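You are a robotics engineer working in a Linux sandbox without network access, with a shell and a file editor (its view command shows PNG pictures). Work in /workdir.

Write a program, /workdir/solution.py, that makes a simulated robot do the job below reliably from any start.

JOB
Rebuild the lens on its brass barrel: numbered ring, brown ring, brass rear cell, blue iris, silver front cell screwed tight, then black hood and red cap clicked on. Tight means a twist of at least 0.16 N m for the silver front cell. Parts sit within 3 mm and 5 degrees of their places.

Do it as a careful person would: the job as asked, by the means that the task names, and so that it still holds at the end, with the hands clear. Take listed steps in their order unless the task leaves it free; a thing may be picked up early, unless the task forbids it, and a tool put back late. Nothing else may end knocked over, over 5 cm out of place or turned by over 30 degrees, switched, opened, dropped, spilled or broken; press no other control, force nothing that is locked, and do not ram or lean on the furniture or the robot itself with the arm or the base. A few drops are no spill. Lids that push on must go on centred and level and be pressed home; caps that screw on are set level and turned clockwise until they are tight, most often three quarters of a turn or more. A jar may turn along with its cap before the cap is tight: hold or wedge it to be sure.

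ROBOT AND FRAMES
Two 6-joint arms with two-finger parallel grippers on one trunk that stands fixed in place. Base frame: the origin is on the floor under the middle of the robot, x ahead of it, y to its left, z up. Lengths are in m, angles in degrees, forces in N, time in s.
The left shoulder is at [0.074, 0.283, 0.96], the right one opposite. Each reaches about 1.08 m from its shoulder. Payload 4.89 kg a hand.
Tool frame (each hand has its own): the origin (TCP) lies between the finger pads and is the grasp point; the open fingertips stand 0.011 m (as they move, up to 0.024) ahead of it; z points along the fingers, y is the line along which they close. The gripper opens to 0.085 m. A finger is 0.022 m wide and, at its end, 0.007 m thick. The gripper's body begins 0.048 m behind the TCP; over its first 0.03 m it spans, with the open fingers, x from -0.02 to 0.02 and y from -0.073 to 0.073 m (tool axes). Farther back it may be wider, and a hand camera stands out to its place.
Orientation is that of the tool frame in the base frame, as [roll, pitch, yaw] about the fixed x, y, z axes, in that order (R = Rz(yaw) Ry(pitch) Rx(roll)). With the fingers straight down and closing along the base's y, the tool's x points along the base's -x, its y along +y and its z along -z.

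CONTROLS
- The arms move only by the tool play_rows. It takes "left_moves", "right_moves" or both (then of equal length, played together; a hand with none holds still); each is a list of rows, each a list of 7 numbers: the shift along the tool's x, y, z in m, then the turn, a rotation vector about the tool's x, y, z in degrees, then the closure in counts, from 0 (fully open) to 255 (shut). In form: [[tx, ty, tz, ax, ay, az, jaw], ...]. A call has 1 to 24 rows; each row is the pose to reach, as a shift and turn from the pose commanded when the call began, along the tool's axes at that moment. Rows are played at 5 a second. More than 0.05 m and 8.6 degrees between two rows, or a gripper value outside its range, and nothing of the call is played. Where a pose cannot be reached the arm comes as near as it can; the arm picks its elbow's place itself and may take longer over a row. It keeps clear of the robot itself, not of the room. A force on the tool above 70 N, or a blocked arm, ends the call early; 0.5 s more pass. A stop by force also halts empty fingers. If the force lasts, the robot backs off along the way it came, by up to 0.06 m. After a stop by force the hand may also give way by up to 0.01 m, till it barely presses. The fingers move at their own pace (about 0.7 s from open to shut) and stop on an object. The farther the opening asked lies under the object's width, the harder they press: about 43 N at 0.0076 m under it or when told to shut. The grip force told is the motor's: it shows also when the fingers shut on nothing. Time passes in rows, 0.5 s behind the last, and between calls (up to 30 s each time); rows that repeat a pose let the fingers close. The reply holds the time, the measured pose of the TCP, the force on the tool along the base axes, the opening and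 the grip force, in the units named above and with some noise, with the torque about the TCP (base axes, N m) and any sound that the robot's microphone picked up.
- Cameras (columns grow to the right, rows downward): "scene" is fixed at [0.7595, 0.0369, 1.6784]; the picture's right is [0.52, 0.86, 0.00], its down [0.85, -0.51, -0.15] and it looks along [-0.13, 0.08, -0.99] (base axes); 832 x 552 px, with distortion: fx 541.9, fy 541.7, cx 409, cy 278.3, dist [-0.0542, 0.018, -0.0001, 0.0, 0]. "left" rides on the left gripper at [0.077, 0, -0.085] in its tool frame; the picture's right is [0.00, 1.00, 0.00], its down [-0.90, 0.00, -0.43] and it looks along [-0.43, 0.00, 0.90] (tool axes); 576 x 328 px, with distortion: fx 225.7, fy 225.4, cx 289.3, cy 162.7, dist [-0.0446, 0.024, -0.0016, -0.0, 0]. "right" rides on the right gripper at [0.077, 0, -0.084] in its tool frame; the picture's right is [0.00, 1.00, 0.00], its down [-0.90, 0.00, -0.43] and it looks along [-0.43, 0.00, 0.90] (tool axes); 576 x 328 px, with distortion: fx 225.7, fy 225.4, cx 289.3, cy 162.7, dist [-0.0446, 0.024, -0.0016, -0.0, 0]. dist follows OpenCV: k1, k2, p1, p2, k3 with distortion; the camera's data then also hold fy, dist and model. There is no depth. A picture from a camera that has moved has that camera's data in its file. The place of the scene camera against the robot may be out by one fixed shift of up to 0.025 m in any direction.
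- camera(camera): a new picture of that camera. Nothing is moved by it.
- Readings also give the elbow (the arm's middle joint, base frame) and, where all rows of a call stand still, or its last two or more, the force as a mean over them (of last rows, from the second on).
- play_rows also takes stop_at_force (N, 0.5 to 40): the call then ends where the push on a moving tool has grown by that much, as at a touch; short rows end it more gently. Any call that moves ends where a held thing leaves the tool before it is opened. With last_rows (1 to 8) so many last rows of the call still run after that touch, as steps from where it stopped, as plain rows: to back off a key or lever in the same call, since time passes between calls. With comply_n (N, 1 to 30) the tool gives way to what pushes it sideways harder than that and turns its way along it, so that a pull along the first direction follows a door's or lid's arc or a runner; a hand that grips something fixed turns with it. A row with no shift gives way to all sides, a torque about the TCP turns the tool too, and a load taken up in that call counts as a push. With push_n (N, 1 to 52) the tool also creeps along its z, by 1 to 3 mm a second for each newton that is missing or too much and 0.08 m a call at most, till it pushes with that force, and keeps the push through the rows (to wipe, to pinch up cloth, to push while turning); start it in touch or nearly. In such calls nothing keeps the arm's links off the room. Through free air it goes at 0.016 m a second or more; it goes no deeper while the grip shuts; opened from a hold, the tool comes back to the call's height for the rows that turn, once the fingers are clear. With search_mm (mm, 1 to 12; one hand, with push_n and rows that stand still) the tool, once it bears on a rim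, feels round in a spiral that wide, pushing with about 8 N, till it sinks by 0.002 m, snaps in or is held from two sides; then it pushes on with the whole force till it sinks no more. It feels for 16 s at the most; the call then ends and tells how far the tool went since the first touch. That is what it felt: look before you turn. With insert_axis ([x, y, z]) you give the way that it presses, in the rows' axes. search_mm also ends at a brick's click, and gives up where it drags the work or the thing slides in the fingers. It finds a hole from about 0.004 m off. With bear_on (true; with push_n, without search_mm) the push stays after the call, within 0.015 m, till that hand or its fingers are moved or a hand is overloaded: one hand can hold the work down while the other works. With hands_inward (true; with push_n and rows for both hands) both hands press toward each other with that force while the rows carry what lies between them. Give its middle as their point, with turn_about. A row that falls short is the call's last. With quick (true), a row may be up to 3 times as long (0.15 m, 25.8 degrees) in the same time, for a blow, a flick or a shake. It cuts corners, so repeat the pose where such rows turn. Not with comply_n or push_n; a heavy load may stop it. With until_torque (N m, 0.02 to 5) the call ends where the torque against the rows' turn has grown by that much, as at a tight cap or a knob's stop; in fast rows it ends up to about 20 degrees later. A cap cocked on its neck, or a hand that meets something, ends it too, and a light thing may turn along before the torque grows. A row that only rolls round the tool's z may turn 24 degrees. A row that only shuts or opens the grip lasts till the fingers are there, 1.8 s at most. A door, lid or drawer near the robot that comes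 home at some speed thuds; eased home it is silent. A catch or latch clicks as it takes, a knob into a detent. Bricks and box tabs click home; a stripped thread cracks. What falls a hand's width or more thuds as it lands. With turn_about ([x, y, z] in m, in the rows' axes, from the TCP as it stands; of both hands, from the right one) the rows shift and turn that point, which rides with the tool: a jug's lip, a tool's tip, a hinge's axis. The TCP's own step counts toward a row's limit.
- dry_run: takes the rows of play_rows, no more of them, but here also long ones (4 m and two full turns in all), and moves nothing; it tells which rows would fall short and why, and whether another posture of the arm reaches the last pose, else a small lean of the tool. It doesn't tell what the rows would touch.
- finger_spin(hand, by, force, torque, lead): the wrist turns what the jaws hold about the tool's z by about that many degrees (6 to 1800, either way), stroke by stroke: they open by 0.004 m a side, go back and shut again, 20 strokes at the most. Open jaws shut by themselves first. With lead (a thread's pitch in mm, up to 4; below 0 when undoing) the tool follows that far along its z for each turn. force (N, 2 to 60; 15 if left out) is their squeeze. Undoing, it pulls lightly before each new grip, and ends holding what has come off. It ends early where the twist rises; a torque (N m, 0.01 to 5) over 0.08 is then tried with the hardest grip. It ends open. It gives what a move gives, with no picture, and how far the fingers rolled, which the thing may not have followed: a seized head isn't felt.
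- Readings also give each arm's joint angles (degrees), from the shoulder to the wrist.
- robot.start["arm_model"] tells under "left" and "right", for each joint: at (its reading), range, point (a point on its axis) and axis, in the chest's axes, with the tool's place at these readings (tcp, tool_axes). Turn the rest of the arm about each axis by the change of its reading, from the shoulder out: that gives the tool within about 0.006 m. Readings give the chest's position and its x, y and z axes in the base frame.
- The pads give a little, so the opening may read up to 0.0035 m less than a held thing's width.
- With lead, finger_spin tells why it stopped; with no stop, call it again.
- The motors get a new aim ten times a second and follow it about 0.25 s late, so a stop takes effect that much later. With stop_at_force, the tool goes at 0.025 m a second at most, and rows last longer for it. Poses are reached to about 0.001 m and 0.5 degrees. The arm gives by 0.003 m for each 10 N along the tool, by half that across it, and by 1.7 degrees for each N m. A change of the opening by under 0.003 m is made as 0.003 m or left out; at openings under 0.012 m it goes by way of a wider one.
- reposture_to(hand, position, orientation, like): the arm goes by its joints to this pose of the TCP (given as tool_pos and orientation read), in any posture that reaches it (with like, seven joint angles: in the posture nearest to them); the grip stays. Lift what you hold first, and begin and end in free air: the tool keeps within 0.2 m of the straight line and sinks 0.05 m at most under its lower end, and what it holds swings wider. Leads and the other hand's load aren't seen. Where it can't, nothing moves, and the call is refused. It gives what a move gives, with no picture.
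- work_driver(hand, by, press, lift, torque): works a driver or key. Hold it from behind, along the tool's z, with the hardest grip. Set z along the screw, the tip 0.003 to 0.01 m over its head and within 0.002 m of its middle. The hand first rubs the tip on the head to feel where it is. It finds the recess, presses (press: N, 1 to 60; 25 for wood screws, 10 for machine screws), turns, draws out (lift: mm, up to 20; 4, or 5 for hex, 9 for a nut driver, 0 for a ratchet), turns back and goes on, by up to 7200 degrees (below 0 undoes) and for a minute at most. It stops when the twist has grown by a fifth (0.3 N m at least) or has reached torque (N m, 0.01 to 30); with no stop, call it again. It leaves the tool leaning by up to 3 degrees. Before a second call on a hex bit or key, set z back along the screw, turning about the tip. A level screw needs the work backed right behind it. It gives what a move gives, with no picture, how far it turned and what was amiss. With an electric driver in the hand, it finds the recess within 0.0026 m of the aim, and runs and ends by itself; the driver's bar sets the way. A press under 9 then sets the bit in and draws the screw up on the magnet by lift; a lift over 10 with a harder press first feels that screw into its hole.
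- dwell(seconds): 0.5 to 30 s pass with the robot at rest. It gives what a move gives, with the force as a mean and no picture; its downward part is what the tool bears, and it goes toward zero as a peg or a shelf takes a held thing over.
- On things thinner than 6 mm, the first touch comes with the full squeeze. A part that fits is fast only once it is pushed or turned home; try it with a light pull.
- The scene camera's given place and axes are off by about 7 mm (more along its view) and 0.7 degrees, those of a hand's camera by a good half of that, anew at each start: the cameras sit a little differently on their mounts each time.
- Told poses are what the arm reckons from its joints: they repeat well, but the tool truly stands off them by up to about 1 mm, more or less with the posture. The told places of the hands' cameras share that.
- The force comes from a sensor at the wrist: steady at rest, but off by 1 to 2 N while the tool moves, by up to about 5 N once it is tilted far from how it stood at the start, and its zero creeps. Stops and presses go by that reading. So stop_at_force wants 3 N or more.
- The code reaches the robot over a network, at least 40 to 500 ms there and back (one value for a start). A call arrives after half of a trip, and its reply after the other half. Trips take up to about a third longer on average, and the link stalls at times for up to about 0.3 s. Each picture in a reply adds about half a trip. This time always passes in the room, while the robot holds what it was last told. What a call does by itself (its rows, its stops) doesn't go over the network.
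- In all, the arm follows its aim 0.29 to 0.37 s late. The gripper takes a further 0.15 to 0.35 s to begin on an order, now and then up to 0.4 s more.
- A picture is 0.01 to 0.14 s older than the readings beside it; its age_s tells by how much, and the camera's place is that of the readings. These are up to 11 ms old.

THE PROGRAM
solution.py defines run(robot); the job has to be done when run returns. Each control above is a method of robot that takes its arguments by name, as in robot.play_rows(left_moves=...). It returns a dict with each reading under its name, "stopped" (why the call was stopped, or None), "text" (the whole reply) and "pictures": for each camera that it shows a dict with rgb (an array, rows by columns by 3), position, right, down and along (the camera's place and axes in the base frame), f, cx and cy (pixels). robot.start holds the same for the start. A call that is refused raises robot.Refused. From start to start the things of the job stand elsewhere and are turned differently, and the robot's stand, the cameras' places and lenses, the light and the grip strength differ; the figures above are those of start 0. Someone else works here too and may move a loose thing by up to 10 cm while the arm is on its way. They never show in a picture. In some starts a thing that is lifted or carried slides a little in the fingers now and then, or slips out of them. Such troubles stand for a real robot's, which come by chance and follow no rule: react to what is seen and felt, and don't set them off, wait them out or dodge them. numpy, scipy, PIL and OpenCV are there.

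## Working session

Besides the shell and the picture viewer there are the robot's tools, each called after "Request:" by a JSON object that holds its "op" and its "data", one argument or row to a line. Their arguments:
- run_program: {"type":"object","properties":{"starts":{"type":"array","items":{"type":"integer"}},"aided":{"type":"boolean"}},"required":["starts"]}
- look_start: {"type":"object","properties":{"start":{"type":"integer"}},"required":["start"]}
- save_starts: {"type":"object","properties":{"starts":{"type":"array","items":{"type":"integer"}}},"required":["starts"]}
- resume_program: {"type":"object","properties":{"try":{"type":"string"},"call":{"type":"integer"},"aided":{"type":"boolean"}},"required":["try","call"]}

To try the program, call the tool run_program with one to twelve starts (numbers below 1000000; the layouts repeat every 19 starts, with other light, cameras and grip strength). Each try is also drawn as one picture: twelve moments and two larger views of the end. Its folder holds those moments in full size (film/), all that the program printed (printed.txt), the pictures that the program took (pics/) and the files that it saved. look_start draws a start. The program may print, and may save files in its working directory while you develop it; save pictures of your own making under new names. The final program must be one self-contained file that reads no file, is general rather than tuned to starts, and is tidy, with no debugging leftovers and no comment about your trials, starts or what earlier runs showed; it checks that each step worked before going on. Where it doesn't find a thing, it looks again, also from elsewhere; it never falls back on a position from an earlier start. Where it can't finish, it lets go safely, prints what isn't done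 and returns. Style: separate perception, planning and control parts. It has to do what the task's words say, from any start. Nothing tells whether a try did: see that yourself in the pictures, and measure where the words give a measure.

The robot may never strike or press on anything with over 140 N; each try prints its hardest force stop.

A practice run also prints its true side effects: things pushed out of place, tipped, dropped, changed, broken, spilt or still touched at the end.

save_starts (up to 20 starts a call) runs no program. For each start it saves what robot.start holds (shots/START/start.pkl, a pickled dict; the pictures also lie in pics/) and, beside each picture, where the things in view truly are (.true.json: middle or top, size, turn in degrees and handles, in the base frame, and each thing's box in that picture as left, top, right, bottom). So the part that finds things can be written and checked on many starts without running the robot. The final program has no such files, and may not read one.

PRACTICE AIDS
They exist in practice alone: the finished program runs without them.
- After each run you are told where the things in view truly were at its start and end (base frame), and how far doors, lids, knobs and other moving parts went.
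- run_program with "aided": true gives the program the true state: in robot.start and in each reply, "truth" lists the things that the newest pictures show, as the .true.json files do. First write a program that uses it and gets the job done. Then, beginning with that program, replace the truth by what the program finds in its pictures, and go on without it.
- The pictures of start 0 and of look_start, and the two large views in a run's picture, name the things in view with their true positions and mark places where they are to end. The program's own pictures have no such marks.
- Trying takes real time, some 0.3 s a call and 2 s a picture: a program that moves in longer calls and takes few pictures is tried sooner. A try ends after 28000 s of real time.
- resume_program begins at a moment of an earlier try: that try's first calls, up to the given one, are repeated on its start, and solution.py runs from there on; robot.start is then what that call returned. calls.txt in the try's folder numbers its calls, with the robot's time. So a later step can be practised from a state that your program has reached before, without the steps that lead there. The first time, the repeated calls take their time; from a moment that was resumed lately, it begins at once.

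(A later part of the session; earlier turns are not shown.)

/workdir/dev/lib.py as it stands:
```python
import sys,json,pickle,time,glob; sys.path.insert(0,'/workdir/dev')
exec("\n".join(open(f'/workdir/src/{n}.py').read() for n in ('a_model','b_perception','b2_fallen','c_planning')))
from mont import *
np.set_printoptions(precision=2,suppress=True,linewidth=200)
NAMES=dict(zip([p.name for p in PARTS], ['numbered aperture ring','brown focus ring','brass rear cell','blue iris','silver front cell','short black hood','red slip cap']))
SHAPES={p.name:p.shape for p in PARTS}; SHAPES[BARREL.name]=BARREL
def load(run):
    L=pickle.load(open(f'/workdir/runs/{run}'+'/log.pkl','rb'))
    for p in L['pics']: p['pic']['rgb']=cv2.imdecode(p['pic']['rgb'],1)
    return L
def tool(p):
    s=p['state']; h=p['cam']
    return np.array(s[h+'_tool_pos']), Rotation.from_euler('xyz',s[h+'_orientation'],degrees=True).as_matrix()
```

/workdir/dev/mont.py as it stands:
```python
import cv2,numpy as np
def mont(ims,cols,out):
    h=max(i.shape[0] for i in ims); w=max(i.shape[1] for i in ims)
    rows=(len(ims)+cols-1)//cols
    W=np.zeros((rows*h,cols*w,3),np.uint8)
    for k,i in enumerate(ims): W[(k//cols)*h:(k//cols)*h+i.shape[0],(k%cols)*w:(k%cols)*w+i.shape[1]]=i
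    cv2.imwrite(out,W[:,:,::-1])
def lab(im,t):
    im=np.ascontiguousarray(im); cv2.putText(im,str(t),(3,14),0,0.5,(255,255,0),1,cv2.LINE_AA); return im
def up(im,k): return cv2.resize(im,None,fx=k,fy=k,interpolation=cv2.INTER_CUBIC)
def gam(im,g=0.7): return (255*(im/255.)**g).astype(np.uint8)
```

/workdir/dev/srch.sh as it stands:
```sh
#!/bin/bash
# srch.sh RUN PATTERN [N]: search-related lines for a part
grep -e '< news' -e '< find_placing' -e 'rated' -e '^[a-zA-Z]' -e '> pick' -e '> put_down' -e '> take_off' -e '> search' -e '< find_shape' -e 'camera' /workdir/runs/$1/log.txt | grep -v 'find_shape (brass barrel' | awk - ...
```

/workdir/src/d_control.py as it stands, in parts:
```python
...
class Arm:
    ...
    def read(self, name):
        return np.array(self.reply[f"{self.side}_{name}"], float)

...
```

View /tmp/m.png

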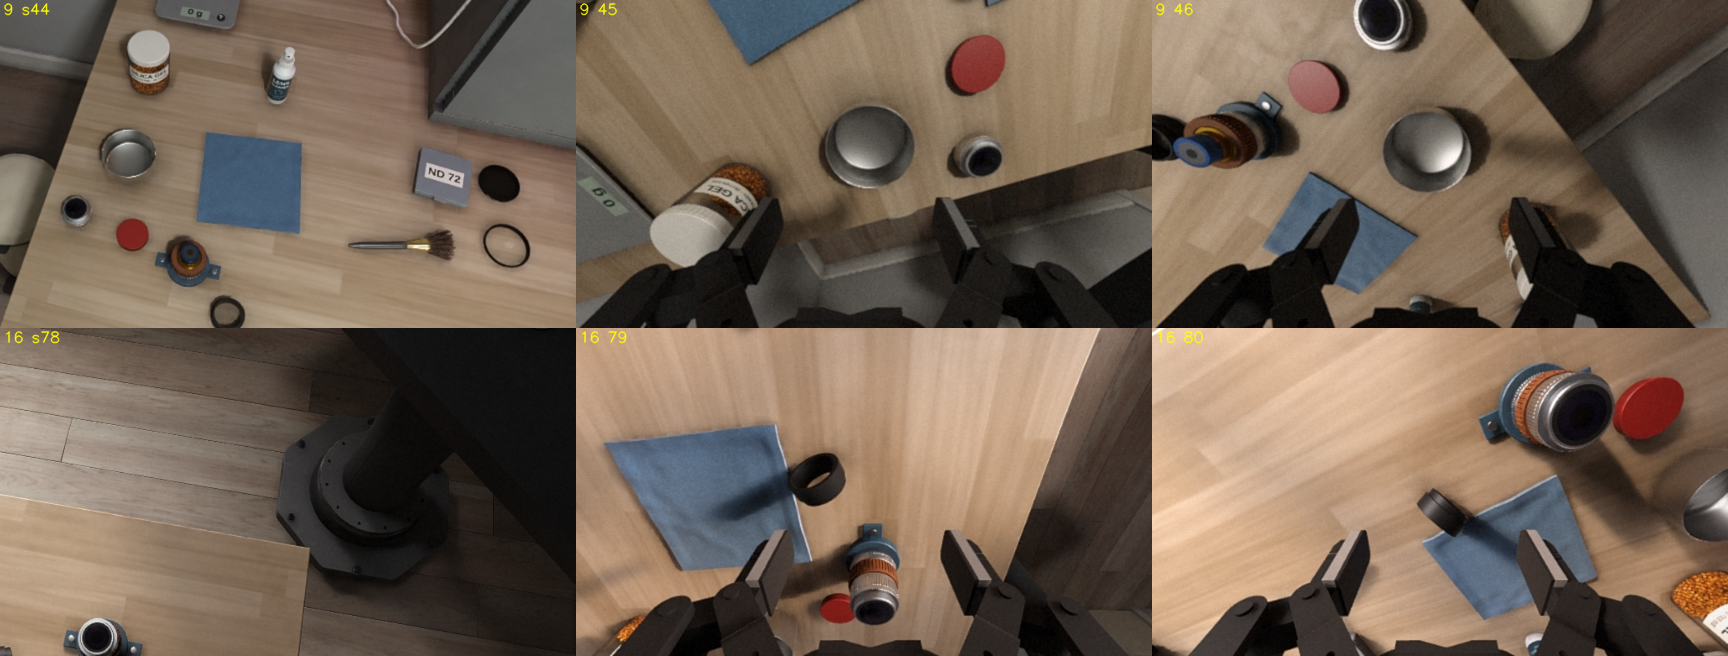

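```bash
cd /workdir && sed -i 's/ -e .s\/\\(\[0-9\].*\/g. | awk/ | awk/' dev/srch.sh && dev/srch.sh 015_start18 "red cap" 60 210 | grep -v find_shape; echo; dev/srch.sh 015_start16 "rear cell" 45 210 | grep -v find_shape | sed '/blue iris/,$d' | tail -22
```

```text
red cap: it slipped out of the fingers (injected)
 > search (red cap)
s45  < news (red cap) = ([845.2,236.95,739.42])   TRUTH [0.844,0.236,0.746] z [0.74,0.751] tilt 180
l46 l47 l48  < find_placing (red cap,[845.2,236.95,739.42]) = L([844.11,235.81,739.42] l180 y-7) (5.3s)   TRUTH [0.844,0.236,0.746] z [0.74,0.751] tilt 180
   rated l180y-7:0.90 l174y116:0.85 l0y-11:0.85 l172y135:0.82 l2y290:0.81
 > pick (red cap,G(left P([839.68,238.36,763.66] y-30 t40) w56 hold [8.0,0.0,17.49] ax [0.64,-0.0,0.77] end -50 c1.5))
l49  < find_placing (red cap,[844.11,235.81,739.42]) = L([843.88,236.35,739.42] l180 y-11)   TRUTH [0.844,0.236,0.746] z [0.74,0.751] tilt 180
   rated l180y-11:0.97
red cap: a finger met something
 > search (red cap)
s50  < news (red cap) = ([845.2,238.95,739.42])   TRUTH [0.844,0.236,0.746] z [0.74,0.751] tilt 180
l51 l52 l53  < find_placing (red cap,[845.2,238.95,739.42]) = L([844.57,236.59,739.42] l180 y-11) (4.1s)   TRUTH [0.844,0.236,0.746] z [0.74,0.751] tilt 180
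   rated l180y-11:0.86 l172y137:0.83 l0y-8:0.82 l2y290:0.80 l173y159:0.78
 > pick (red cap,G(left P([848.7,243.74,762.49] y60 t-50) w56 hold [-8.0,0.0,17.49] ax [-0.77,0.0,0.64] end 40 c1.6))
l54  < find_placing (red cap,[844.57,236.59,739.42]) = L([844.51,236.54,739.42] l180 y-14)   TRUTH [0.844,0.236,0.746] z [0.74,0.751] tilt 180
   rated l180y-14:1.00
red cap: a finger met something
 > search (red cap)
s55  < news (red cap) = ([845.2,236.95,739.42],[897.2,390.95,739.42])   TRUTH [0.844,0.236,0.746] z [0.74,0.751] tilt 180
l56 l57 l58  < find_placing (red cap,[845.2,236.95,739.42]) = L([844.29,235.94,739.42] l180 y-7) (5.2s)   TRUTH [0.844,0.236,0.746] z [0.74,0.751] tilt 180
   rated l180y-7:1.01 l172y116:0.93 l0y-6:0.93 l2y270:0.90 l3y286:0.90
 > pick (red cap,G(left P([842.97,240.88,763.66] y-75 t40) w56 hold [8.0,0.0,17.49] ax [0.64,-0.0,0.77] end -50 c2.7))
l59  < find_placing (red cap,[844.29,235.94,739.42]) = L([844.36,236.04,739.42] l180 y-12)   TRUTH [0.844,0.236,0.746] z [0.74,0.751] tilt 180
   rated l180y-12:0.74
 > put_down (red cap,P([755.46,202.55,772.34] y30 t-50),L([739.4,193.27,739.42] l90 y30))
 > search (red cap)
s60  < news (red cap) = ([739.2,196.95,739.42],[869.2,170.95,739.42],[895.2,384.95,739.42])   TRUTH [0.74,0.193,0.768] z [0.734,0.802] tilt 90
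l61 l62 l63  < find_placing (red cap,[739.2,196.95,739.42]) = L([739.94,193.53,739.42] l90 y210) (5.2s)   TRUTH [0.74,0.193,0.768] z [0.734,0.802] tilt 90
   rated l90y210:0.68 l90y210:0.68 l90y30:0.64 l90y30:0.64 l34y201:-0.15
 > pick (red cap,G(left P([732.89,189.53,777.5] y30 t25) w56 hold [-3.0,0.0,12.74] ax [0.91,0.0,-0.42] end -50 c0.6))
l64  < find_placing (red cap,[739.94,193.53,739.42]) = L([740.13,194.05,739.42] l90 y390)   TRUTH [0.74,0.193,0.768] z [0.734,0.802] tilt 90
   rated l90y390:0.83
 > put_down (red cap,P([737.37,185.71,762.61] y-105 t-50),L([739.4,193.27,739.42] l0 y-105))
 > search (red cap)
s65  < news (red cap) = ([739.2,194.95,739.42],[875.2,168.95,739.42],[897.2,384.95,739.42])   TRUTH [0.741,0.194,0.746] z [0.74,0.751] tilt 0
l66 l67 l68  < find_placing (red cap,[739.2,194.95,739.42]) = L([740.68,193.56,739.42] l0 y155) (5.0s)   TRUTH [0.741,0.194,0.746] z [0.74,0.751] tilt 0
   rated l1y155:1.06 l1y175:1.05 l0y2:1.05 l180y-5:0.72 l174y108:0.67
 > pick (red cap,G(left P([740.68,193.56,760.11] y-75 t0) w56 hold [0.0,0.0,14.99] ax [-0.0,0.0,-1.0] end 0 c0.1))
The lens is rebuilt.

brass rear cell: it slipped out of the fingers (injected)
 > search (brass rear cell)
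s43  < news (brass rear cell) = ([770.66,84.12,740.22],[812.66,74.12,740.22],[976.66,-3.88,740.22])   TRUTH [0.784,0.044,0.806] z [0.791,0.821] tilt 38
r44 r45 r46  < find_placing (brass rear cell,[770.66,84.12,740.22]) = None (3.7s)   TRUTH [0.784,0.044,0.806] z [0.791,0.821] tilt 38
   rated l18y39:-0.40 l19y45:-0.40 l27y269:-0.41 l0y-18:-0.49 l31y299:-0.52
r47 r48 r49  < find_placing (brass rear cell,[835.68,-227.25,740.22]) = None (3.5s)   TRUTH [0.784,0.044,0.806] z [0.791,0.821] tilt 38
   rated l30y267:-0.63 l0y1:-0.63 l15y341:-0.63 l15y325:-0.63 l32y237:-0.65
r50 r51 r52  < find_placing (brass rear cell,[812.66,74.12,740.22]) = None (3.4s)   TRUTH [0.784,0.044,0.806] z [0.791,0.821] tilt 38
   rated l15y62:-0.21 l0y6:-0.22 l13y89:-0.24 l28y35:-0.25 l38y23:-0.29
r53 r54 r55  < find_placing (brass rear cell,[976.66,-3.88,740.22]) = None (3.8s)   TRUTH [0.784,0.044,0.806] z [0.791,0.821] tilt 38
   rated l9y-10:-0.36 l13y5:-0.37 l32y323:-0.39 l35y331:-0.41 l90y61:-0.43
brass rear cell: it was not found on the bench
 > take_off (brass rear cell)
 > put_down (brass rear cell,P([680.03,71.16,773.68] y-15 t0),L([680.03,71.16,740.22] l0 y-15))
 > search (brass rear cell)
s56  < news (brass rear cell) = ([680.66,78.12,740.22],[770.66,84.12,740.22],[814.66,74.12,740.22])   TRUTH [0.682,0.071,0.749] z [0.74,0.759] tilt 0
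l57 l58 l59  < find_placing (brass rear cell,[680.66,78.12,740.22]) = L([681.74,70.42,740.22] l0 y-27) (3.6s)   TRUTH [0.682,0.071,0.749] z [0.74,0.759] tilt 0
   rated l0y-27:0.76 l3y249:0.74 l3y194:0.73 l6y196:0.68 l11y239:0.58
 > pick (brass rear cell,G(left P([681.74,70.42,773.68] y45 t0) w22 hold [0.0,0.0,23.96] ax [-0.0,0.0,-1.0] end 0 c0.1))
```

```bash
cd /workdir && grep -B4 'finger met' runs/015_start18/log.txt | grep '#.* t[0-9]' | cut -c1-330; grep -B8 'finger met' runs/015_start18/log.txt | grep 'sf\|stop_at_force.: 6' | cut -c1-250;  python3 - <<'E'
exec(open('/workdir/dev/lib.py').read())
A=load('015_start18')
mont([lab(A['pics'][i]['pic']['rgb'],i) for i in (47,49,54,59)],2,'/tmp/m.png')
E
```

```text
   #284 t765 l 13x[25.3, 0.2, 29.8][0, 0, 0, 51] {'stop_at_force': 4} -> [839.6, 238.2, 799.4] [179.9, 40.0, 149.9] F [0.1, -1.5, 1.0] M [0.22, 0.11, 0.1] w 68.4 0.1  
   #285 t769 l 13x[23.3, 0.1, 27.2][0, 0, 0, 51] {'stop_at_force': 4} -> [839.7, 238.3, 768.9] [179.7, 39.9, 149.8] F [-0.1, -1.8, 1.8] M [0.26, 0.07, 0.12] w 68.4 0.0 stopped in row 13 (left hand): the force on the tool changed by as much as was asked; the commanded pose now lies on the row's line, as far along as t 
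   #301 t820 l 13x[-26.7, 0.1, 22.4][0, 0, 0, 51] {'stop_at_force': 4} -> [849.1, 243.5, 768.7] [-179.8, -49.9, -120.1] F [0.2, -1.4, -0.3] M [0.07, 0.04, -0.15] w 68.4 0.1 stopped in row 12 (left hand): the force on the tool changed by as much as was asked; the commanded pose now lies on the row's line, as far along as t 
   #282 t760 l 11x[31.4, -0.0, 37.3][0, 0, 0, 51] {'stop_at_force': 6} -> [840.1, 238.4, 838.2] [179.9, 40.0, 149.9] F [-0.1, -1.7, 0.7] M [0.21, 0.05, 0.13] w 68.4 0.1  
   #299 t816 l 19x[-68.4, 0.1, 57.4][0, 0, 0, 51] {'stop_at_force': 6} -> [848.8, 243.5, 796.9] [-179.8, -50.0, -120.1] F [0.8, -1.0, -0.3] M [0.05, 0.07, -0.17] w 68.4 0.1  
```

View /tmp/m.png

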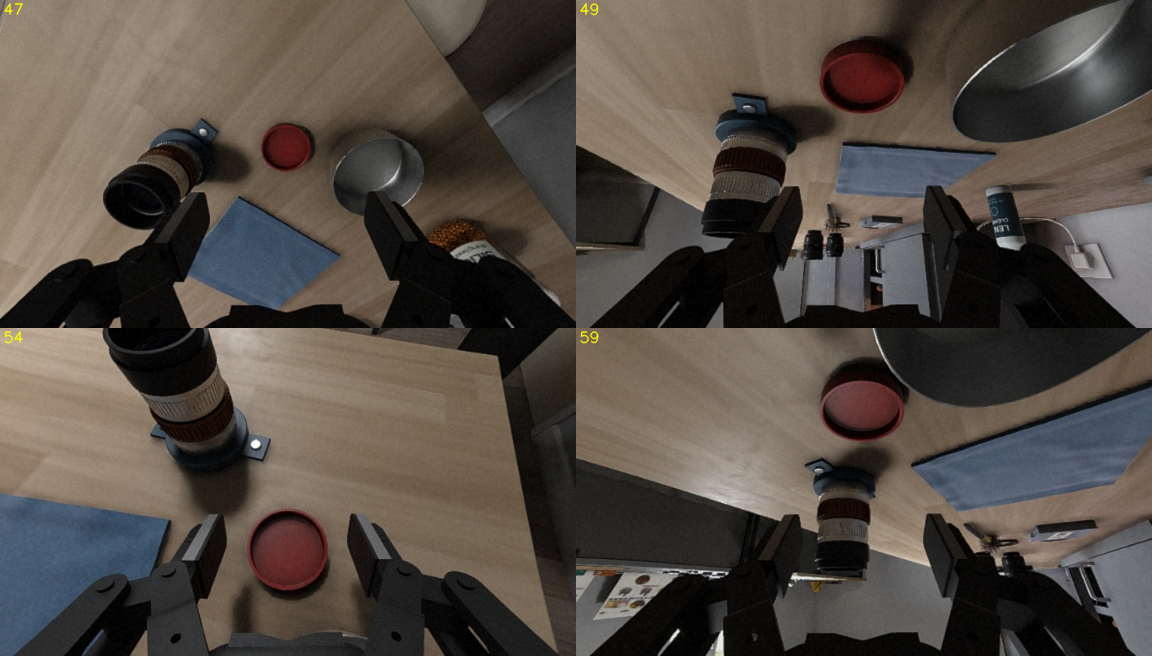

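```bash
cd /workdir && wc -l src/*.py && cat src/a_model.py
```

```text
  233 src/a_model.py
  119 src/b2_fallen.py
  263 src/b_perception.py
  268 src/c_planning.py
  589 src/d_control.py
 1472 total
"""Rebuild a lens on its brass barrel.

The arm that reaches the barrel best calibrates its camera on it and fits the
parts with its fingers straight down.  What lies beyond its reach is first
fetched nearer.  Lengths are in m and angles in degrees.
"""
from contextlib import suppress
from dataclasses import dataclass, replace
from functools import cached_property, lru_cache
from itertools import product

import cv2
import numpy as np
from scipy.optimize import least_squares
from scipy.spatial.transform import Rotation

MM = 0.001
UP = np.array([0.0, 0.0, 1.0])
BENCH_Z = 0.74  # nominal height of the bench; the real one is felt for
YAWS = range(0, 360, 15)


def sind(angle):
    return np.sin(np.radians(angle))


def cosd(angle):
    return np.cos(np.radians(angle))


def circle(radius, height, angles):
    """Points of level circles about the z axis, at angles in radians."""
    return np.stack(np.broadcast_arrays(radius * np.cos(angles), radius * np.sin(angles), height), -1)


# ---------------------------------------------------------------------------
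# The things of the job
# ---------------------------------------------------------------------------

@dataclass(frozen=True)
class Rim:
    """A circular edge (mm), the arc of it that shows (0 faces the camera), and its kind."""
    radius: float
    height: float
    arc: tuple = (-180, 180)
    dark_inside: bool = False


@dataclass(frozen=True)
class Colour:
    """Bounds of a tone against that of the wood."""
    light: tuple = (-9, 9)
    red: tuple = (-9, 9)
    yellow: tuple = (-9, 9)

    def fits(self, tones):
        low, high = np.transpose([self.light, self.red, self.yellow])
        return ((tones >= low) & (tones <= high)).all(-1)


@dataclass(frozen=True)
class Zone:
    """A flat ring (mm) and its colour."""
    inner: float
    outer: float
    height: float
    colour: Colour


@dataclass(frozen=True)
class Shape:
    """A round thing.

    Rims and zones tell how it looks when upright; the first `top_rims` rims lie in its top.
    For any other way of resting there are its section (corners as radius and height in mm,
    from below round the outside to the top), its colour, and the radius of the window
    in its top that has another colour.
    """
    name: str
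    radius: float
    height: float
    rims: tuple
    top_rims: int
    zones: tuple
    section: tuple = ()
    colour: Colour = Colour()
    window: float = 0
    reversible: bool = False

    def middle_height(self, lean):
        """How high its middle is when it touches the bench with its axis leaning."""
        return self.height / 2 * abs(cosd(lean)) + self.radius * abs(sind(lean))


@dataclass(frozen=True)
class Placing:
    """How a thing rests: upright (lean 0), on its side (90), upside down (180) or propped in between.

    `spot` is the point of the bench under its middle.  Its top leans away from the direction `yaw`.
    """
    spot: np.ndarray
    lean: float = 0
    yaw: float = 0

    @staticmethod
    def along(spot, axis):
        x, y, z = axis
        return Placing(spot, np.degrees(np.arctan2(np.hypot(x, y), z)), np.degrees(np.arctan2(-y, -x)))

    @cached_property
    def axes(self):
        return Rotation.from_euler("yz", [-self.lean, self.yaw], degrees=True).as_matrix()

    @property
    def settled(self):
        """How it comes to rest without a prop."""
        return replace(self, lean=90 * round(self.lean / 90))

    @property
    def propped(self):
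        return abs(self.lean - self.settled.lean) > 7

    @property
    def on_side(self):
        return abs(self.settled.lean) == 90

    def middle(self, shape):
        return self.spot + UP * shape.middle_height(self.lean)

    def foot(self, shape):
        return self.middle(shape) - self.axes[:, 2] * shape.height / 2

    def outline(self, shape, margin=0.0):
        """Points that wrap the thing."""
        angles = np.radians(np.arange(0, 360, 15))
        ends = [circle(shape.radius + margin, end * (shape.height / 2 + margin), angles) for end in (-1, 1)]
        return self.middle(shape) + np.vstack(ends) @ self.axes.T

    def variants(self):
        """Every pair of lean and yaw that tells the settled placing."""
        lean = self.settled.lean
        if self.on_side:
            return [(lean, self.yaw), (-lean, self.yaw + 180)]
        return list(product(sorted({lean, -lean}), YAWS))


@dataclass(frozen=True)
class Part:
    """A shape and how it goes on; heights are those of its foot over the bench."""
    shape: Shape
    entry: float           # where it meets the barrel or the parts on it
    rest: float            # where it comes to rest when merely set on
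    seat: float            # where it ends
    grip_above: float      # the fingertips stay so far over its foot
    feel_gap: float        # opening at which the fingertips bear on its top
    fixing: str = "loose"  # or "screw", "click"
    ledge: tuple = ()      # for a click: the height on it where shut fingers push, and their gap

    @property
    def name(self):
        return self.shape.name


FAR, NEAR = (95, 265), (-55, 55)
SILVER = Colour(light=(-0.6, 9), red=(-0.24, -0.03), yellow=(-0.30, -0.04))

BARREL = Shape(
    "brass barrel", 36 * MM, 60 * MM,
    (Rim(11.48, 58.8, dark_inside=True), Rim(15.85, 59.9, (115, 245)), Rim(27.0, 19.4, (-70, 70))), 1,
    (Zone(0, 9, 59, Colour(light=(-9, -0.3))),
     Zone(12.5, 15, 60, Colour(red=(-0.15, 0.25), yellow=(0.15, 9))),
     Zone(29.5, 34, 12, Colour(red=(-9, -0.12), yellow=(-9, -0.12)))))

NUMBERED_RING = Shape(
    "numbered ring", 28 * MM, 12 * MM,
    (Rim(22.2, 12), Rim(27.3, 12, FAR)), 2,
    (Zone(23.2, 26.2, 12, SILVER), Zone(0, 16, 12, Colour(red=(-0.15, 0.08), yellow=(-0.14, 0.1)))),
    ((22.2, 0), (27.5, 0), (27.5, 12), (22.2, 12), (22.2, 0)), SILVER, reversible=True)

BROWN_RING = Shape(
    "brown ring", 28 * MM, 20 * MM,
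    (Rim(20.3, 20), Rim(27.9, 20, FAR), Rim(28.1, 0.6, NEAR)), 2,
    (Zone(21.5, 26.5, 20, Colour(red=(0.1, 0.45), yellow=(-0.02, 0.3))),),
    ((20.3, 0), (28, 0), (28, 20), (20.3, 20), (20.3, 0)),
    Colour(red=(0.1, 0.5), yellow=(-0.05, 0.35)), reversible=True)

REAR_CELL = Shape(
    "brass rear cell", 11 * MM, 19 * MM,
    (Rim(9.4, 19, dark_inside=True), Rim(11.2, 0.8, NEAR)), 1,
    (Zone(9.9, 10.9, 18.5, Colour(red=(-0.08, 0.25), yellow=(0.0, 9))),
     Zone(0, 7.5, 19, Colour(red=(-0.2, 0.1), yellow=(-0.3, 0.15)))),
    ((0, 0), (11, 0), (11, 18.5), (9.4, 19), (0, 19)), Colour(red=(-0.2, 0.4), yellow=(0.38, 9)), 9.4)

IRIS = Shape(
    "blue iris", 15.5 * MM, 14 * MM,
    (Rim(11.3, 14.3), Rim(15.5, 13.4, FAR), Rim(4.7, 14.3, dark_inside=True), Rim(15.3, 0.4, NEAR)), 2,
    (Zone(12, 14.8, 14, Colour(red=(-9, -0.08), yellow=(-9, -0.24))),),
    ((0, 11.5), (11.5, 11.5), (11.5, 0), (15.5, 0), (15.5, 14), (11.3, 14), (4.7, 14), (0, 14)),
    Colour(red=(-9, -0.15), yellow=(-9, -0.32)), 11.3)

FRONT_CELL = Shape(
    "silver front cell", 26 * MM, 30.5 * MM,
    (Rim(19.3, 30.6, dark_inside=True),), 1,
    (Zone(20, 21.6, 30.3, replace(SILVER, light=(-9, 9))), Zone(0, 17, 30.5, Colour(red=(-0.22, 0.0), yellow=(-0.5, -0.1)))),
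    ((0, 23), (16.5, 23), (16.5, 0), (26, 0), (26, 21), (22.5, 22), (22.5, 30.3), (19.3, 30.5), (0, 30.5)),
    SILVER, 19.3)

HOOD = Shape(
    "black hood", 27.3 * MM, 24 * MM,
    (Rim(25.0, 23.8, FAR), Rim(27.1, 0.3, (-70, 70))), 1,
    (Zone(23.7, 24.7, 24, Colour(light=(-9, -0.45), red=(-0.16, 0.05), yellow=(-0.2, 0.05))),),
    ((23, 0), (27.2, 0), (27.2, 17), (25, 17), (25, 24), (23, 24), (23, 0)),
    Colour(light=(-9, -0.45), red=(-0.25, 0.02), yellow=(-0.3, 0.02)))

CAP = Shape(
    "red cap", 27.8 * MM, 11.4 * MM,
    (Rim(27.7, 11.1, FAR), Rim(27.7, 0.2, (-70, 70))), 1,
    (Zone(0, 25, 11.4, Colour(red=(0.2, 9), yellow=(-0.25, -0.02))),),
    ((0, 9.4), (25.2, 9.4), (25.2, 0), (27.7, 0), (27.7, 11.4), (0, 11.4)),
    Colour(red=(0.15, 9), yellow=(-0.3, 0.04)))

PARTS = (
    Part(NUMBERED_RING, entry=32 * MM, rest=20 * MM, seat=20 * MM, grip_above=1 * MM, feel_gap=46 * MM),
    Part(BROWN_RING, entry=52 * MM, rest=32 * MM, seat=32 * MM, grip_above=2 * MM, feel_gap=42 * MM),
    Part(REAR_CELL, entry=60 * MM, rest=52 * MM, seat=52 * MM, grip_above=9.5 * MM, feel_gap=17 * MM),
    Part(IRIS, entry=71 * MM, rest=60 * MM, seat=60 * MM, grip_above=1.5 * MM, feel_gap=22 * MM),
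    Part(FRONT_CELL, entry=74 * MM, rest=55 * MM, seat=52 * MM, grip_above=2 * MM, feel_gap=39 * MM,
         fixing="screw"),
    Part(HOOD, entry=82.5 * MM, rest=75.5 * MM, seat=74.3 * MM, grip_above=2 * MM, feel_gap=42 * MM,
         fixing="click", ledge=(17 * MM, 50 * MM)),
    Part(CAP, entry=98.3 * MM, rest=92 * MM, seat=90.5 * MM, grip_above=1 * MM, feel_gap=42 * MM,
         fixing="click", ledge=(11.4 * MM, 0)),
)
```

```bash
cd /workdir && cat src/b_perception.py
```

```text
# ---------------------------------------------------------------------------
# Perception
# ---------------------------------------------------------------------------

def remap(image, pixels):
    """Bilinear samples of an image at an array (a, b, 2) of pixels."""
    return cv2.remap(image, pixels.astype(np.float32), None, cv2.INTER_LINEAR,
                     borderMode=cv2.BORDER_REPLICATE)


def edge_field(image, crest=1):
    """Per pixel a complex number: its size (0 to 1) tells an edge, its angle is twice that of the normal.

    An edge counts fully only where it is the strongest in a square of `crest` px.
    """
    dx, dy = (cv2.Sobel(image, cv2.CV_32F, *order) / 8 for order in ((1, 0), (0, 1)))
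    energy = cv2.dilate((dx * dx + dy * dy).sum(2), np.ones((crest, crest), np.uint8))
    return ((dx + 1j * dy) ** 2).sum(2) / (energy + 0.025 ** 2)


def level_grid(span, cell):
    """Level offsets (rows, columns, 3) that cover a square of `span` to each side."""
    steps = np.arange(-int(span / cell), int(span / cell) + 1) * cell
    return np.stack(np.broadcast_arrays(steps[None], steps[:, None], 0.0), -1)


def peaks_of(score, grid, least, apart, count):
    """The highest peaks of a score, each with its point of the grid."""
    rows, columns = np.nonzero((score > least) & (score >= cv2.dilate(score, np.ones((apart, apart)))))
    order = np.argsort(-score[rows, columns])[:count]
    return [(float(score[i, j]), grid[i, j]) for i, j in zip(rows[order], columns[order])]


class View:
    """A picture with its camera.  `mount` shifts and turns the camera in its own axes."""

    def __init__(self, picture, mount=np.zeros(6)):
        u, _, vt = np.linalg.svd(np.column_stack([picture[k] for k in ("right", "down", "along")]))
        self.told = np.array(picture["position"], float), u @ vt
        self.focal = np.array([picture["f"], picture.get("fy", picture["f"])])
        self.middle = np.array([picture["cx"], picture["cy"]])
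        self.dist = np.array(picture.get("dist", np.zeros(5)), float)
        self.size = np.array(picture["rgb"].shape[1::-1])
        self.log = np.log(cv2.GaussianBlur(picture["rgb"].astype(np.float32), (0, 0), 0.6) + 12)
        red, green, blue = cv2.split(self.log)
        self.tone = cv2.merge([(red + green + blue) / 3, red - green, green - blue])
        self.wood = self._wood_tone()
        self.remount(mount)

    def _wood_tone(self):
        tones = cv2.blur(self.tone, (5, 5))[::4, ::4].reshape(-1, 3)
        warm = tones[(tones[:, 0] > 3.8) & (np.abs(tones[:, 1:] - 0.22) < 0.19).all(1)]
        if len(warm) < 50:
            return np.median(tones, 0)
        return np.median(warm[warm[:, 0] >= np.median(warm[:, 0])], 0)

    def remount(self, mount):
        position, axes = self.told
        self.position = position + axes @ mount[:3]
        self.axes = axes @ Rotation.from_rotvec(mount[3:]).as_matrix()

    def project(self, points):
        local = (points - self.position) @ self.axes
        x, y = (np.clip(local[..., i] / np.maximum(local[..., 2], 1e-3), -2, 2) for i in (0, 1))
        k1, k2, p1, p2, k3 = self.dist
        r2 = x * x + y * y
        gain = 1 + r2 * (k1 + r2 * (k2 + r2 * k3))
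        bent = np.stack([x * gain + 2 * p1 * x * y + p2 * (r2 + 2 * x * x),
                         y * gain + 2 * p2 * x * y + p1 * (r2 + 2 * y * y)], -1)
        return bent * self.focal + self.middle

    def shows(self, pixels):
        return ((pixels >= 1) & (pixels <= self.size - 2)).all(-1)

    def hull(self, points):
        """The polygon of pixels that a cloud of points covers."""
        return cv2.convexHull(np.round(self.project(points)).astype(np.int32))

    def bearing(self, point):
        """The direction from a point to the camera, seen from above (radians)."""
        return np.arctan2(self.position[1] - point[1], self.position[0] - point[0])

    def tones(self, foot, inner, outer, height):
        """The tones (light, red, yellow) on a level ring round an upright axis."""
        ring = circle(np.linspace(inner, outer, 5)[:, None], height, np.radians(np.arange(0, 360, 7.5)))
        pixels = self.project(foot + ring)
        return remap(self.tone, pixels)[self.shows(pixels)]


def rim_points(shape, bearing, spacing=5):
    """Points on the rims that show, paired with points just beyond (2, n, 3), and which are dark inside."""
    arcs = [(rim, bearing + np.radians(np.arange(*rim.arc, spacing))) for rim in shape.rims]
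    points = [np.concatenate([circle(rim.radius, rim.height, angles + step) for rim, angles in arcs])
              for step in (0, 0.01)]
    return np.array(points) * MM, np.concatenate([np.full(len(angles), rim.dark_inside) for rim, angles in arcs])


def find_edges(view, curve, dark_inside, reach):
    """The strongest edges within `reach` px across a curve: places, normals and strengths."""
    along = curve[1] - curve[0]
    along /= np.linalg.norm(along, axis=1, keepdims=True) + 1e-9
    across = along[:, ::-1] * [-1, 1]
    offsets = np.arange(-reach - 1, reach + 1.01, 0.25)
    lines = curve[0][:, None] + offsets[:, None] * across[:, None]
    profile = sum(np.exp(remap(view.log, lines + k * along[:, None]) / 2) for k in (-1, 0, 1)) / 3
    change = profile[:, 4:] - profile[:, :-4]
    fitting = ~dark_inside[:, None] | (change.sum(2) > 0)
    slope = cv2.GaussianBlur(np.linalg.norm(change, axis=2) * fitting, (5, 1), 1)
    offsets = offsets[2:-2]
    best = np.argmax(slope * np.exp(-0.5 * (offsets / reach) ** 2), 1).clip(1, len(offsets) - 2)
    before, peak, after = (slope[np.arange(len(best)), best + k] for k in (-1, 0, 1))
    shift = (0.5 * (before - after) / np.minimum(before - 2 * peak + after, -1e-6)).clip(-1, 1)
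    places = curve[0] + (offsets[best] + 0.25 * shift)[:, None] * across
    return places, across, np.minimum(peak / 0.5, 1) * view.shows(places)


def fit_curves(views, curves, dark_inside, spread, reaches=(3, 2, 1.5)):
    """Find the x, near zero within `spread`, that lays curves(x) on the edges of the views."""
    spread = np.asarray(spread, float)
    scaled = np.zeros(len(spread))

    def misses(values):
        return np.concatenate([((curve[0] - places) * across).sum(1)
                               for curve, (places, across, _) in zip(curves(values * spread), edges)])

    for reach in reaches:
        edges = [find_edges(view, curve, dark_inside, reach) for view, curve in zip(views, curves(scaled * spread))]
        weights = np.concatenate([edge[2] for edge in edges])
        scaled = least_squares(lambda values: np.r_[misses(values) * weights, 0.3 * values], scaled,
                               loss="cauchy", f_scale=0.15 * reach, max_nfev=10).x
    return scaled * spread, float(np.mean(weights * (np.abs(misses(scaled)) < 0.8)))


def fit_shape(view, shape, foot, spread):
    """Refine the foot of an upright thing, off by about `spread`; also gives how well its rims match."""
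    points, dark_inside = rim_points(shape, view.bearing(foot))
    shift, match = fit_curves([view], lambda x: [view.project(foot + x + points)], dark_inside, spread)
    return foot + shift, match


def has_colours(view, shape, foot):
    """Whether the colours at a place are those of the shape."""
    around = view.tones(foot, shape.radius + 8 * MM, shape.radius + 22 * MM, shape.height)
    if len(around) < 60:
        return False
    wooden = around[(np.abs(around[:, 1:] - view.wood[1:]) < 0.12).all(1) & (around[:, 0] > 3.4)]
    wood = np.median(wooden, 0) if len(wooden) > 40 else view.wood
    for zone in shape.zones:
        tones = view.tones(foot, zone.inner * MM, zone.outer * MM, zone.height * MM)
        if len(tones) < 120 or not zone.colour.fits(np.median(tones, 0) - wood):
            return False
    return True


def circle_peaks(view, shape, centre, span, count):
    """Places within `span` of `centre`, level with it, where edges run round like the top rims."""
    rims = shape.rims[:shape.top_rims]
    top = centre + UP * rims[0].height * MM
    cell = np.clip(np.linalg.norm(top - view.position) / view.focal[0], 0.6 * MM, 1.2 * MM)
    radii = [rim.radius * MM / cell for rim in rims]
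    margin = int(max(radii)) + 3
    grid = level_grid(span + margin * cell, cell)
    pixels = view.project(top + grid)
    edges = edge_field(remap(view.log, pixels)) * view.shows(pixels)
    y, x = np.mgrid[-margin:margin + 1, -margin:margin + 1]
    rings = [np.exp(-0.5 * ((np.hypot(x, y) - radius) / 0.6) ** 2) for radius in radii]
    kernel = np.mean([ring / ring.sum() for ring in rings], 0) * np.exp(2j * np.arctan2(y, x))
    score = cv2.filter2D(edges.real, -1, kernel.real) + cv2.filter2D(edges.imag, -1, kernel.imag)
    score[np.linalg.norm(grid, axis=2) > span] = 0
    return peaks_of(score, centre + grid, 0.3, 5, count)


def find_shape(view, shape, centre, span, lifts=(0,), spread=(5 * MM, 5 * MM, 0), not_at=None):
    """The foot of an upright shape round `centre`, at one of `lifts` over it, or None."""
    peaks = [peak for lift in lifts for peak in circle_peaks(view, shape, centre + UP * lift, span, 40)]
    peaks = [(score, foot) for score, foot in sorted(peaks, key=lambda peak: -peak[0])
             if (not_at is None or np.linalg.norm((foot - not_at)[:2]) > 50 * MM)
             and has_colours(view, shape, foot)]
    fits = [(score, *fit_shape(view, shape, foot, spread)) for score, foot in peaks[:4]]
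    fits = [(score + match / 2, foot) for score, foot, match in fits if match > 0.35 and score + match / 2 > 0.85]
    return max(fits, key=lambda fit: fit[0])[1] if fits else None


def calibrate(views, foot):
    """From views of the barrel: its foot, the camera's mount and how well they fit."""
    models, feet = [], []
    for view in views:
        seen = find_shape(view, BARREL, foot, 20 * MM, spread=(5 * MM,) * 3)
        if seen is not None:
            points, dark_inside = rim_points(BARREL, view.bearing(foot))
            models.append((view, points))
            feet.append(seen)
    if len(models) < 4:
        return foot, np.zeros(6), 0.0
    targets = [view.project(place + points[0]) for (view, points), place in zip(models, feet)]
    spread = np.array([20 * MM] * 2 + [4 * MM, 4 * MM, 7 * MM] + [np.radians(0.5)] * 3)

    def curves(x):
        for view, _ in models:
            view.remount(x[2:])
        return [view.project(foot + [x[0], x[1], 0] + points) for view, points in models]

    def rough_misses(values):
        misses = [(curve[0] - target).ravel() for curve, target in zip(curves(values * spread), targets)]
        return np.concatenate(misses + [values])

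    rough = least_squares(rough_misses, np.zeros(8), loss="soft_l1").x * spread
    fine, match = fit_curves([view for view, _ in models], lambda x: curves(rough + x), dark_inside, spread)
    x = rough + fine
    return foot + [x[0], x[1], 0], x[2:], match


class Clutter:
    """Where a view shows something else than bare wood."""

    def __init__(self, view):
        tone = cv2.GaussianBlur(view.tone, (0, 0), 1.2)
        slope = np.hypot(*(cv2.Sobel(tone[..., 0], cv2.CV_32F, *order) / 8 for order in ((1, 0), (0, 1))))
        tint = np.abs(tone[..., 1:] - view.wood[1:] - [0.02, 0.03]).max(2)
        self.view = view
        self.busy = ((slope > 0.07) | (tint > 0.13) | (tone[..., 0] < 3.3)).astype(np.float32)

    def without(self, shape, placing):
        """Leave out a thing whose place is known."""
        cv2.fillConvexPoly(self.busy, self.view.hull(placing.outline(shape, 4 * MM)), 0)
        return self

    def news(self, before, shape, centre, span):
        """Spots of the bench where something new or of the shape's colour lies, the likeliest first."""
        view = self.view
        change = cv2.GaussianBlur(view.tone - before.tone, (0, 0), 1)
        change = np.abs(change - np.median(change, (0, 1))).max(2) > 0.1
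        coloured = shape.colour.fits(view.tone - view.wood)
        weights = (self.busy * (change * (0.5 + coloured) + 0.2 * coloured)).astype(np.float32)
        cell = 2 * MM
        grid = level_grid(span, cell)
        pixels = view.project(centre + UP * shape.radius / 2 + grid)
        plan = remap(weights, pixels) * view.shows(pixels)
        near, far = (cv2.GaussianBlur(plan, (0, 0), size * shape.radius / cell) for size in (0.8, 2.5))
        score = (near - far) * (np.linalg.norm(grid, axis=2) < span)
        return [spot for _, spot in peaks_of(score, centre + grid, 0.03, 21, 3)]

    def at(self, points):
        """Per point of the bench: 1 if it is taken, 0 if it is free, NaN if it doesn't show."""
        pixels = self.view.project(points)
        column, row = np.clip(np.round(pixels), 0, self.view.size - 1).astype(int).T
        return np.where(self.view.shows(pixels), self.busy[row, column], np.nan)


def find_slide(view, shape, foot):
    """How far a thing in the upright fingers has slid from `foot`.

    One view tells little along its ray, so the slide is taken to be upright unless it clearly is not.
    """
    seen = find_shape(view, shape, foot, 10 * MM, lifts=np.arange(-12, 9, 2) * MM, spread=(3 * MM,) * 3)
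    if seen is None:
        return np.zeros(3)
    shift = seen - foot
    ray = seen + UP * shape.height - view.position
    along_ray = shift[:2] @ ray[:2] / (ray[:2] @ ray[:2])
    if abs(along_ray) < 1.2 * MM / shape.radius:
        shift = UP * (shift[2] - along_ray * ray[2])
    return shift if np.linalg.norm(shift) > 1.5 * MM else np.zeros(3)
```

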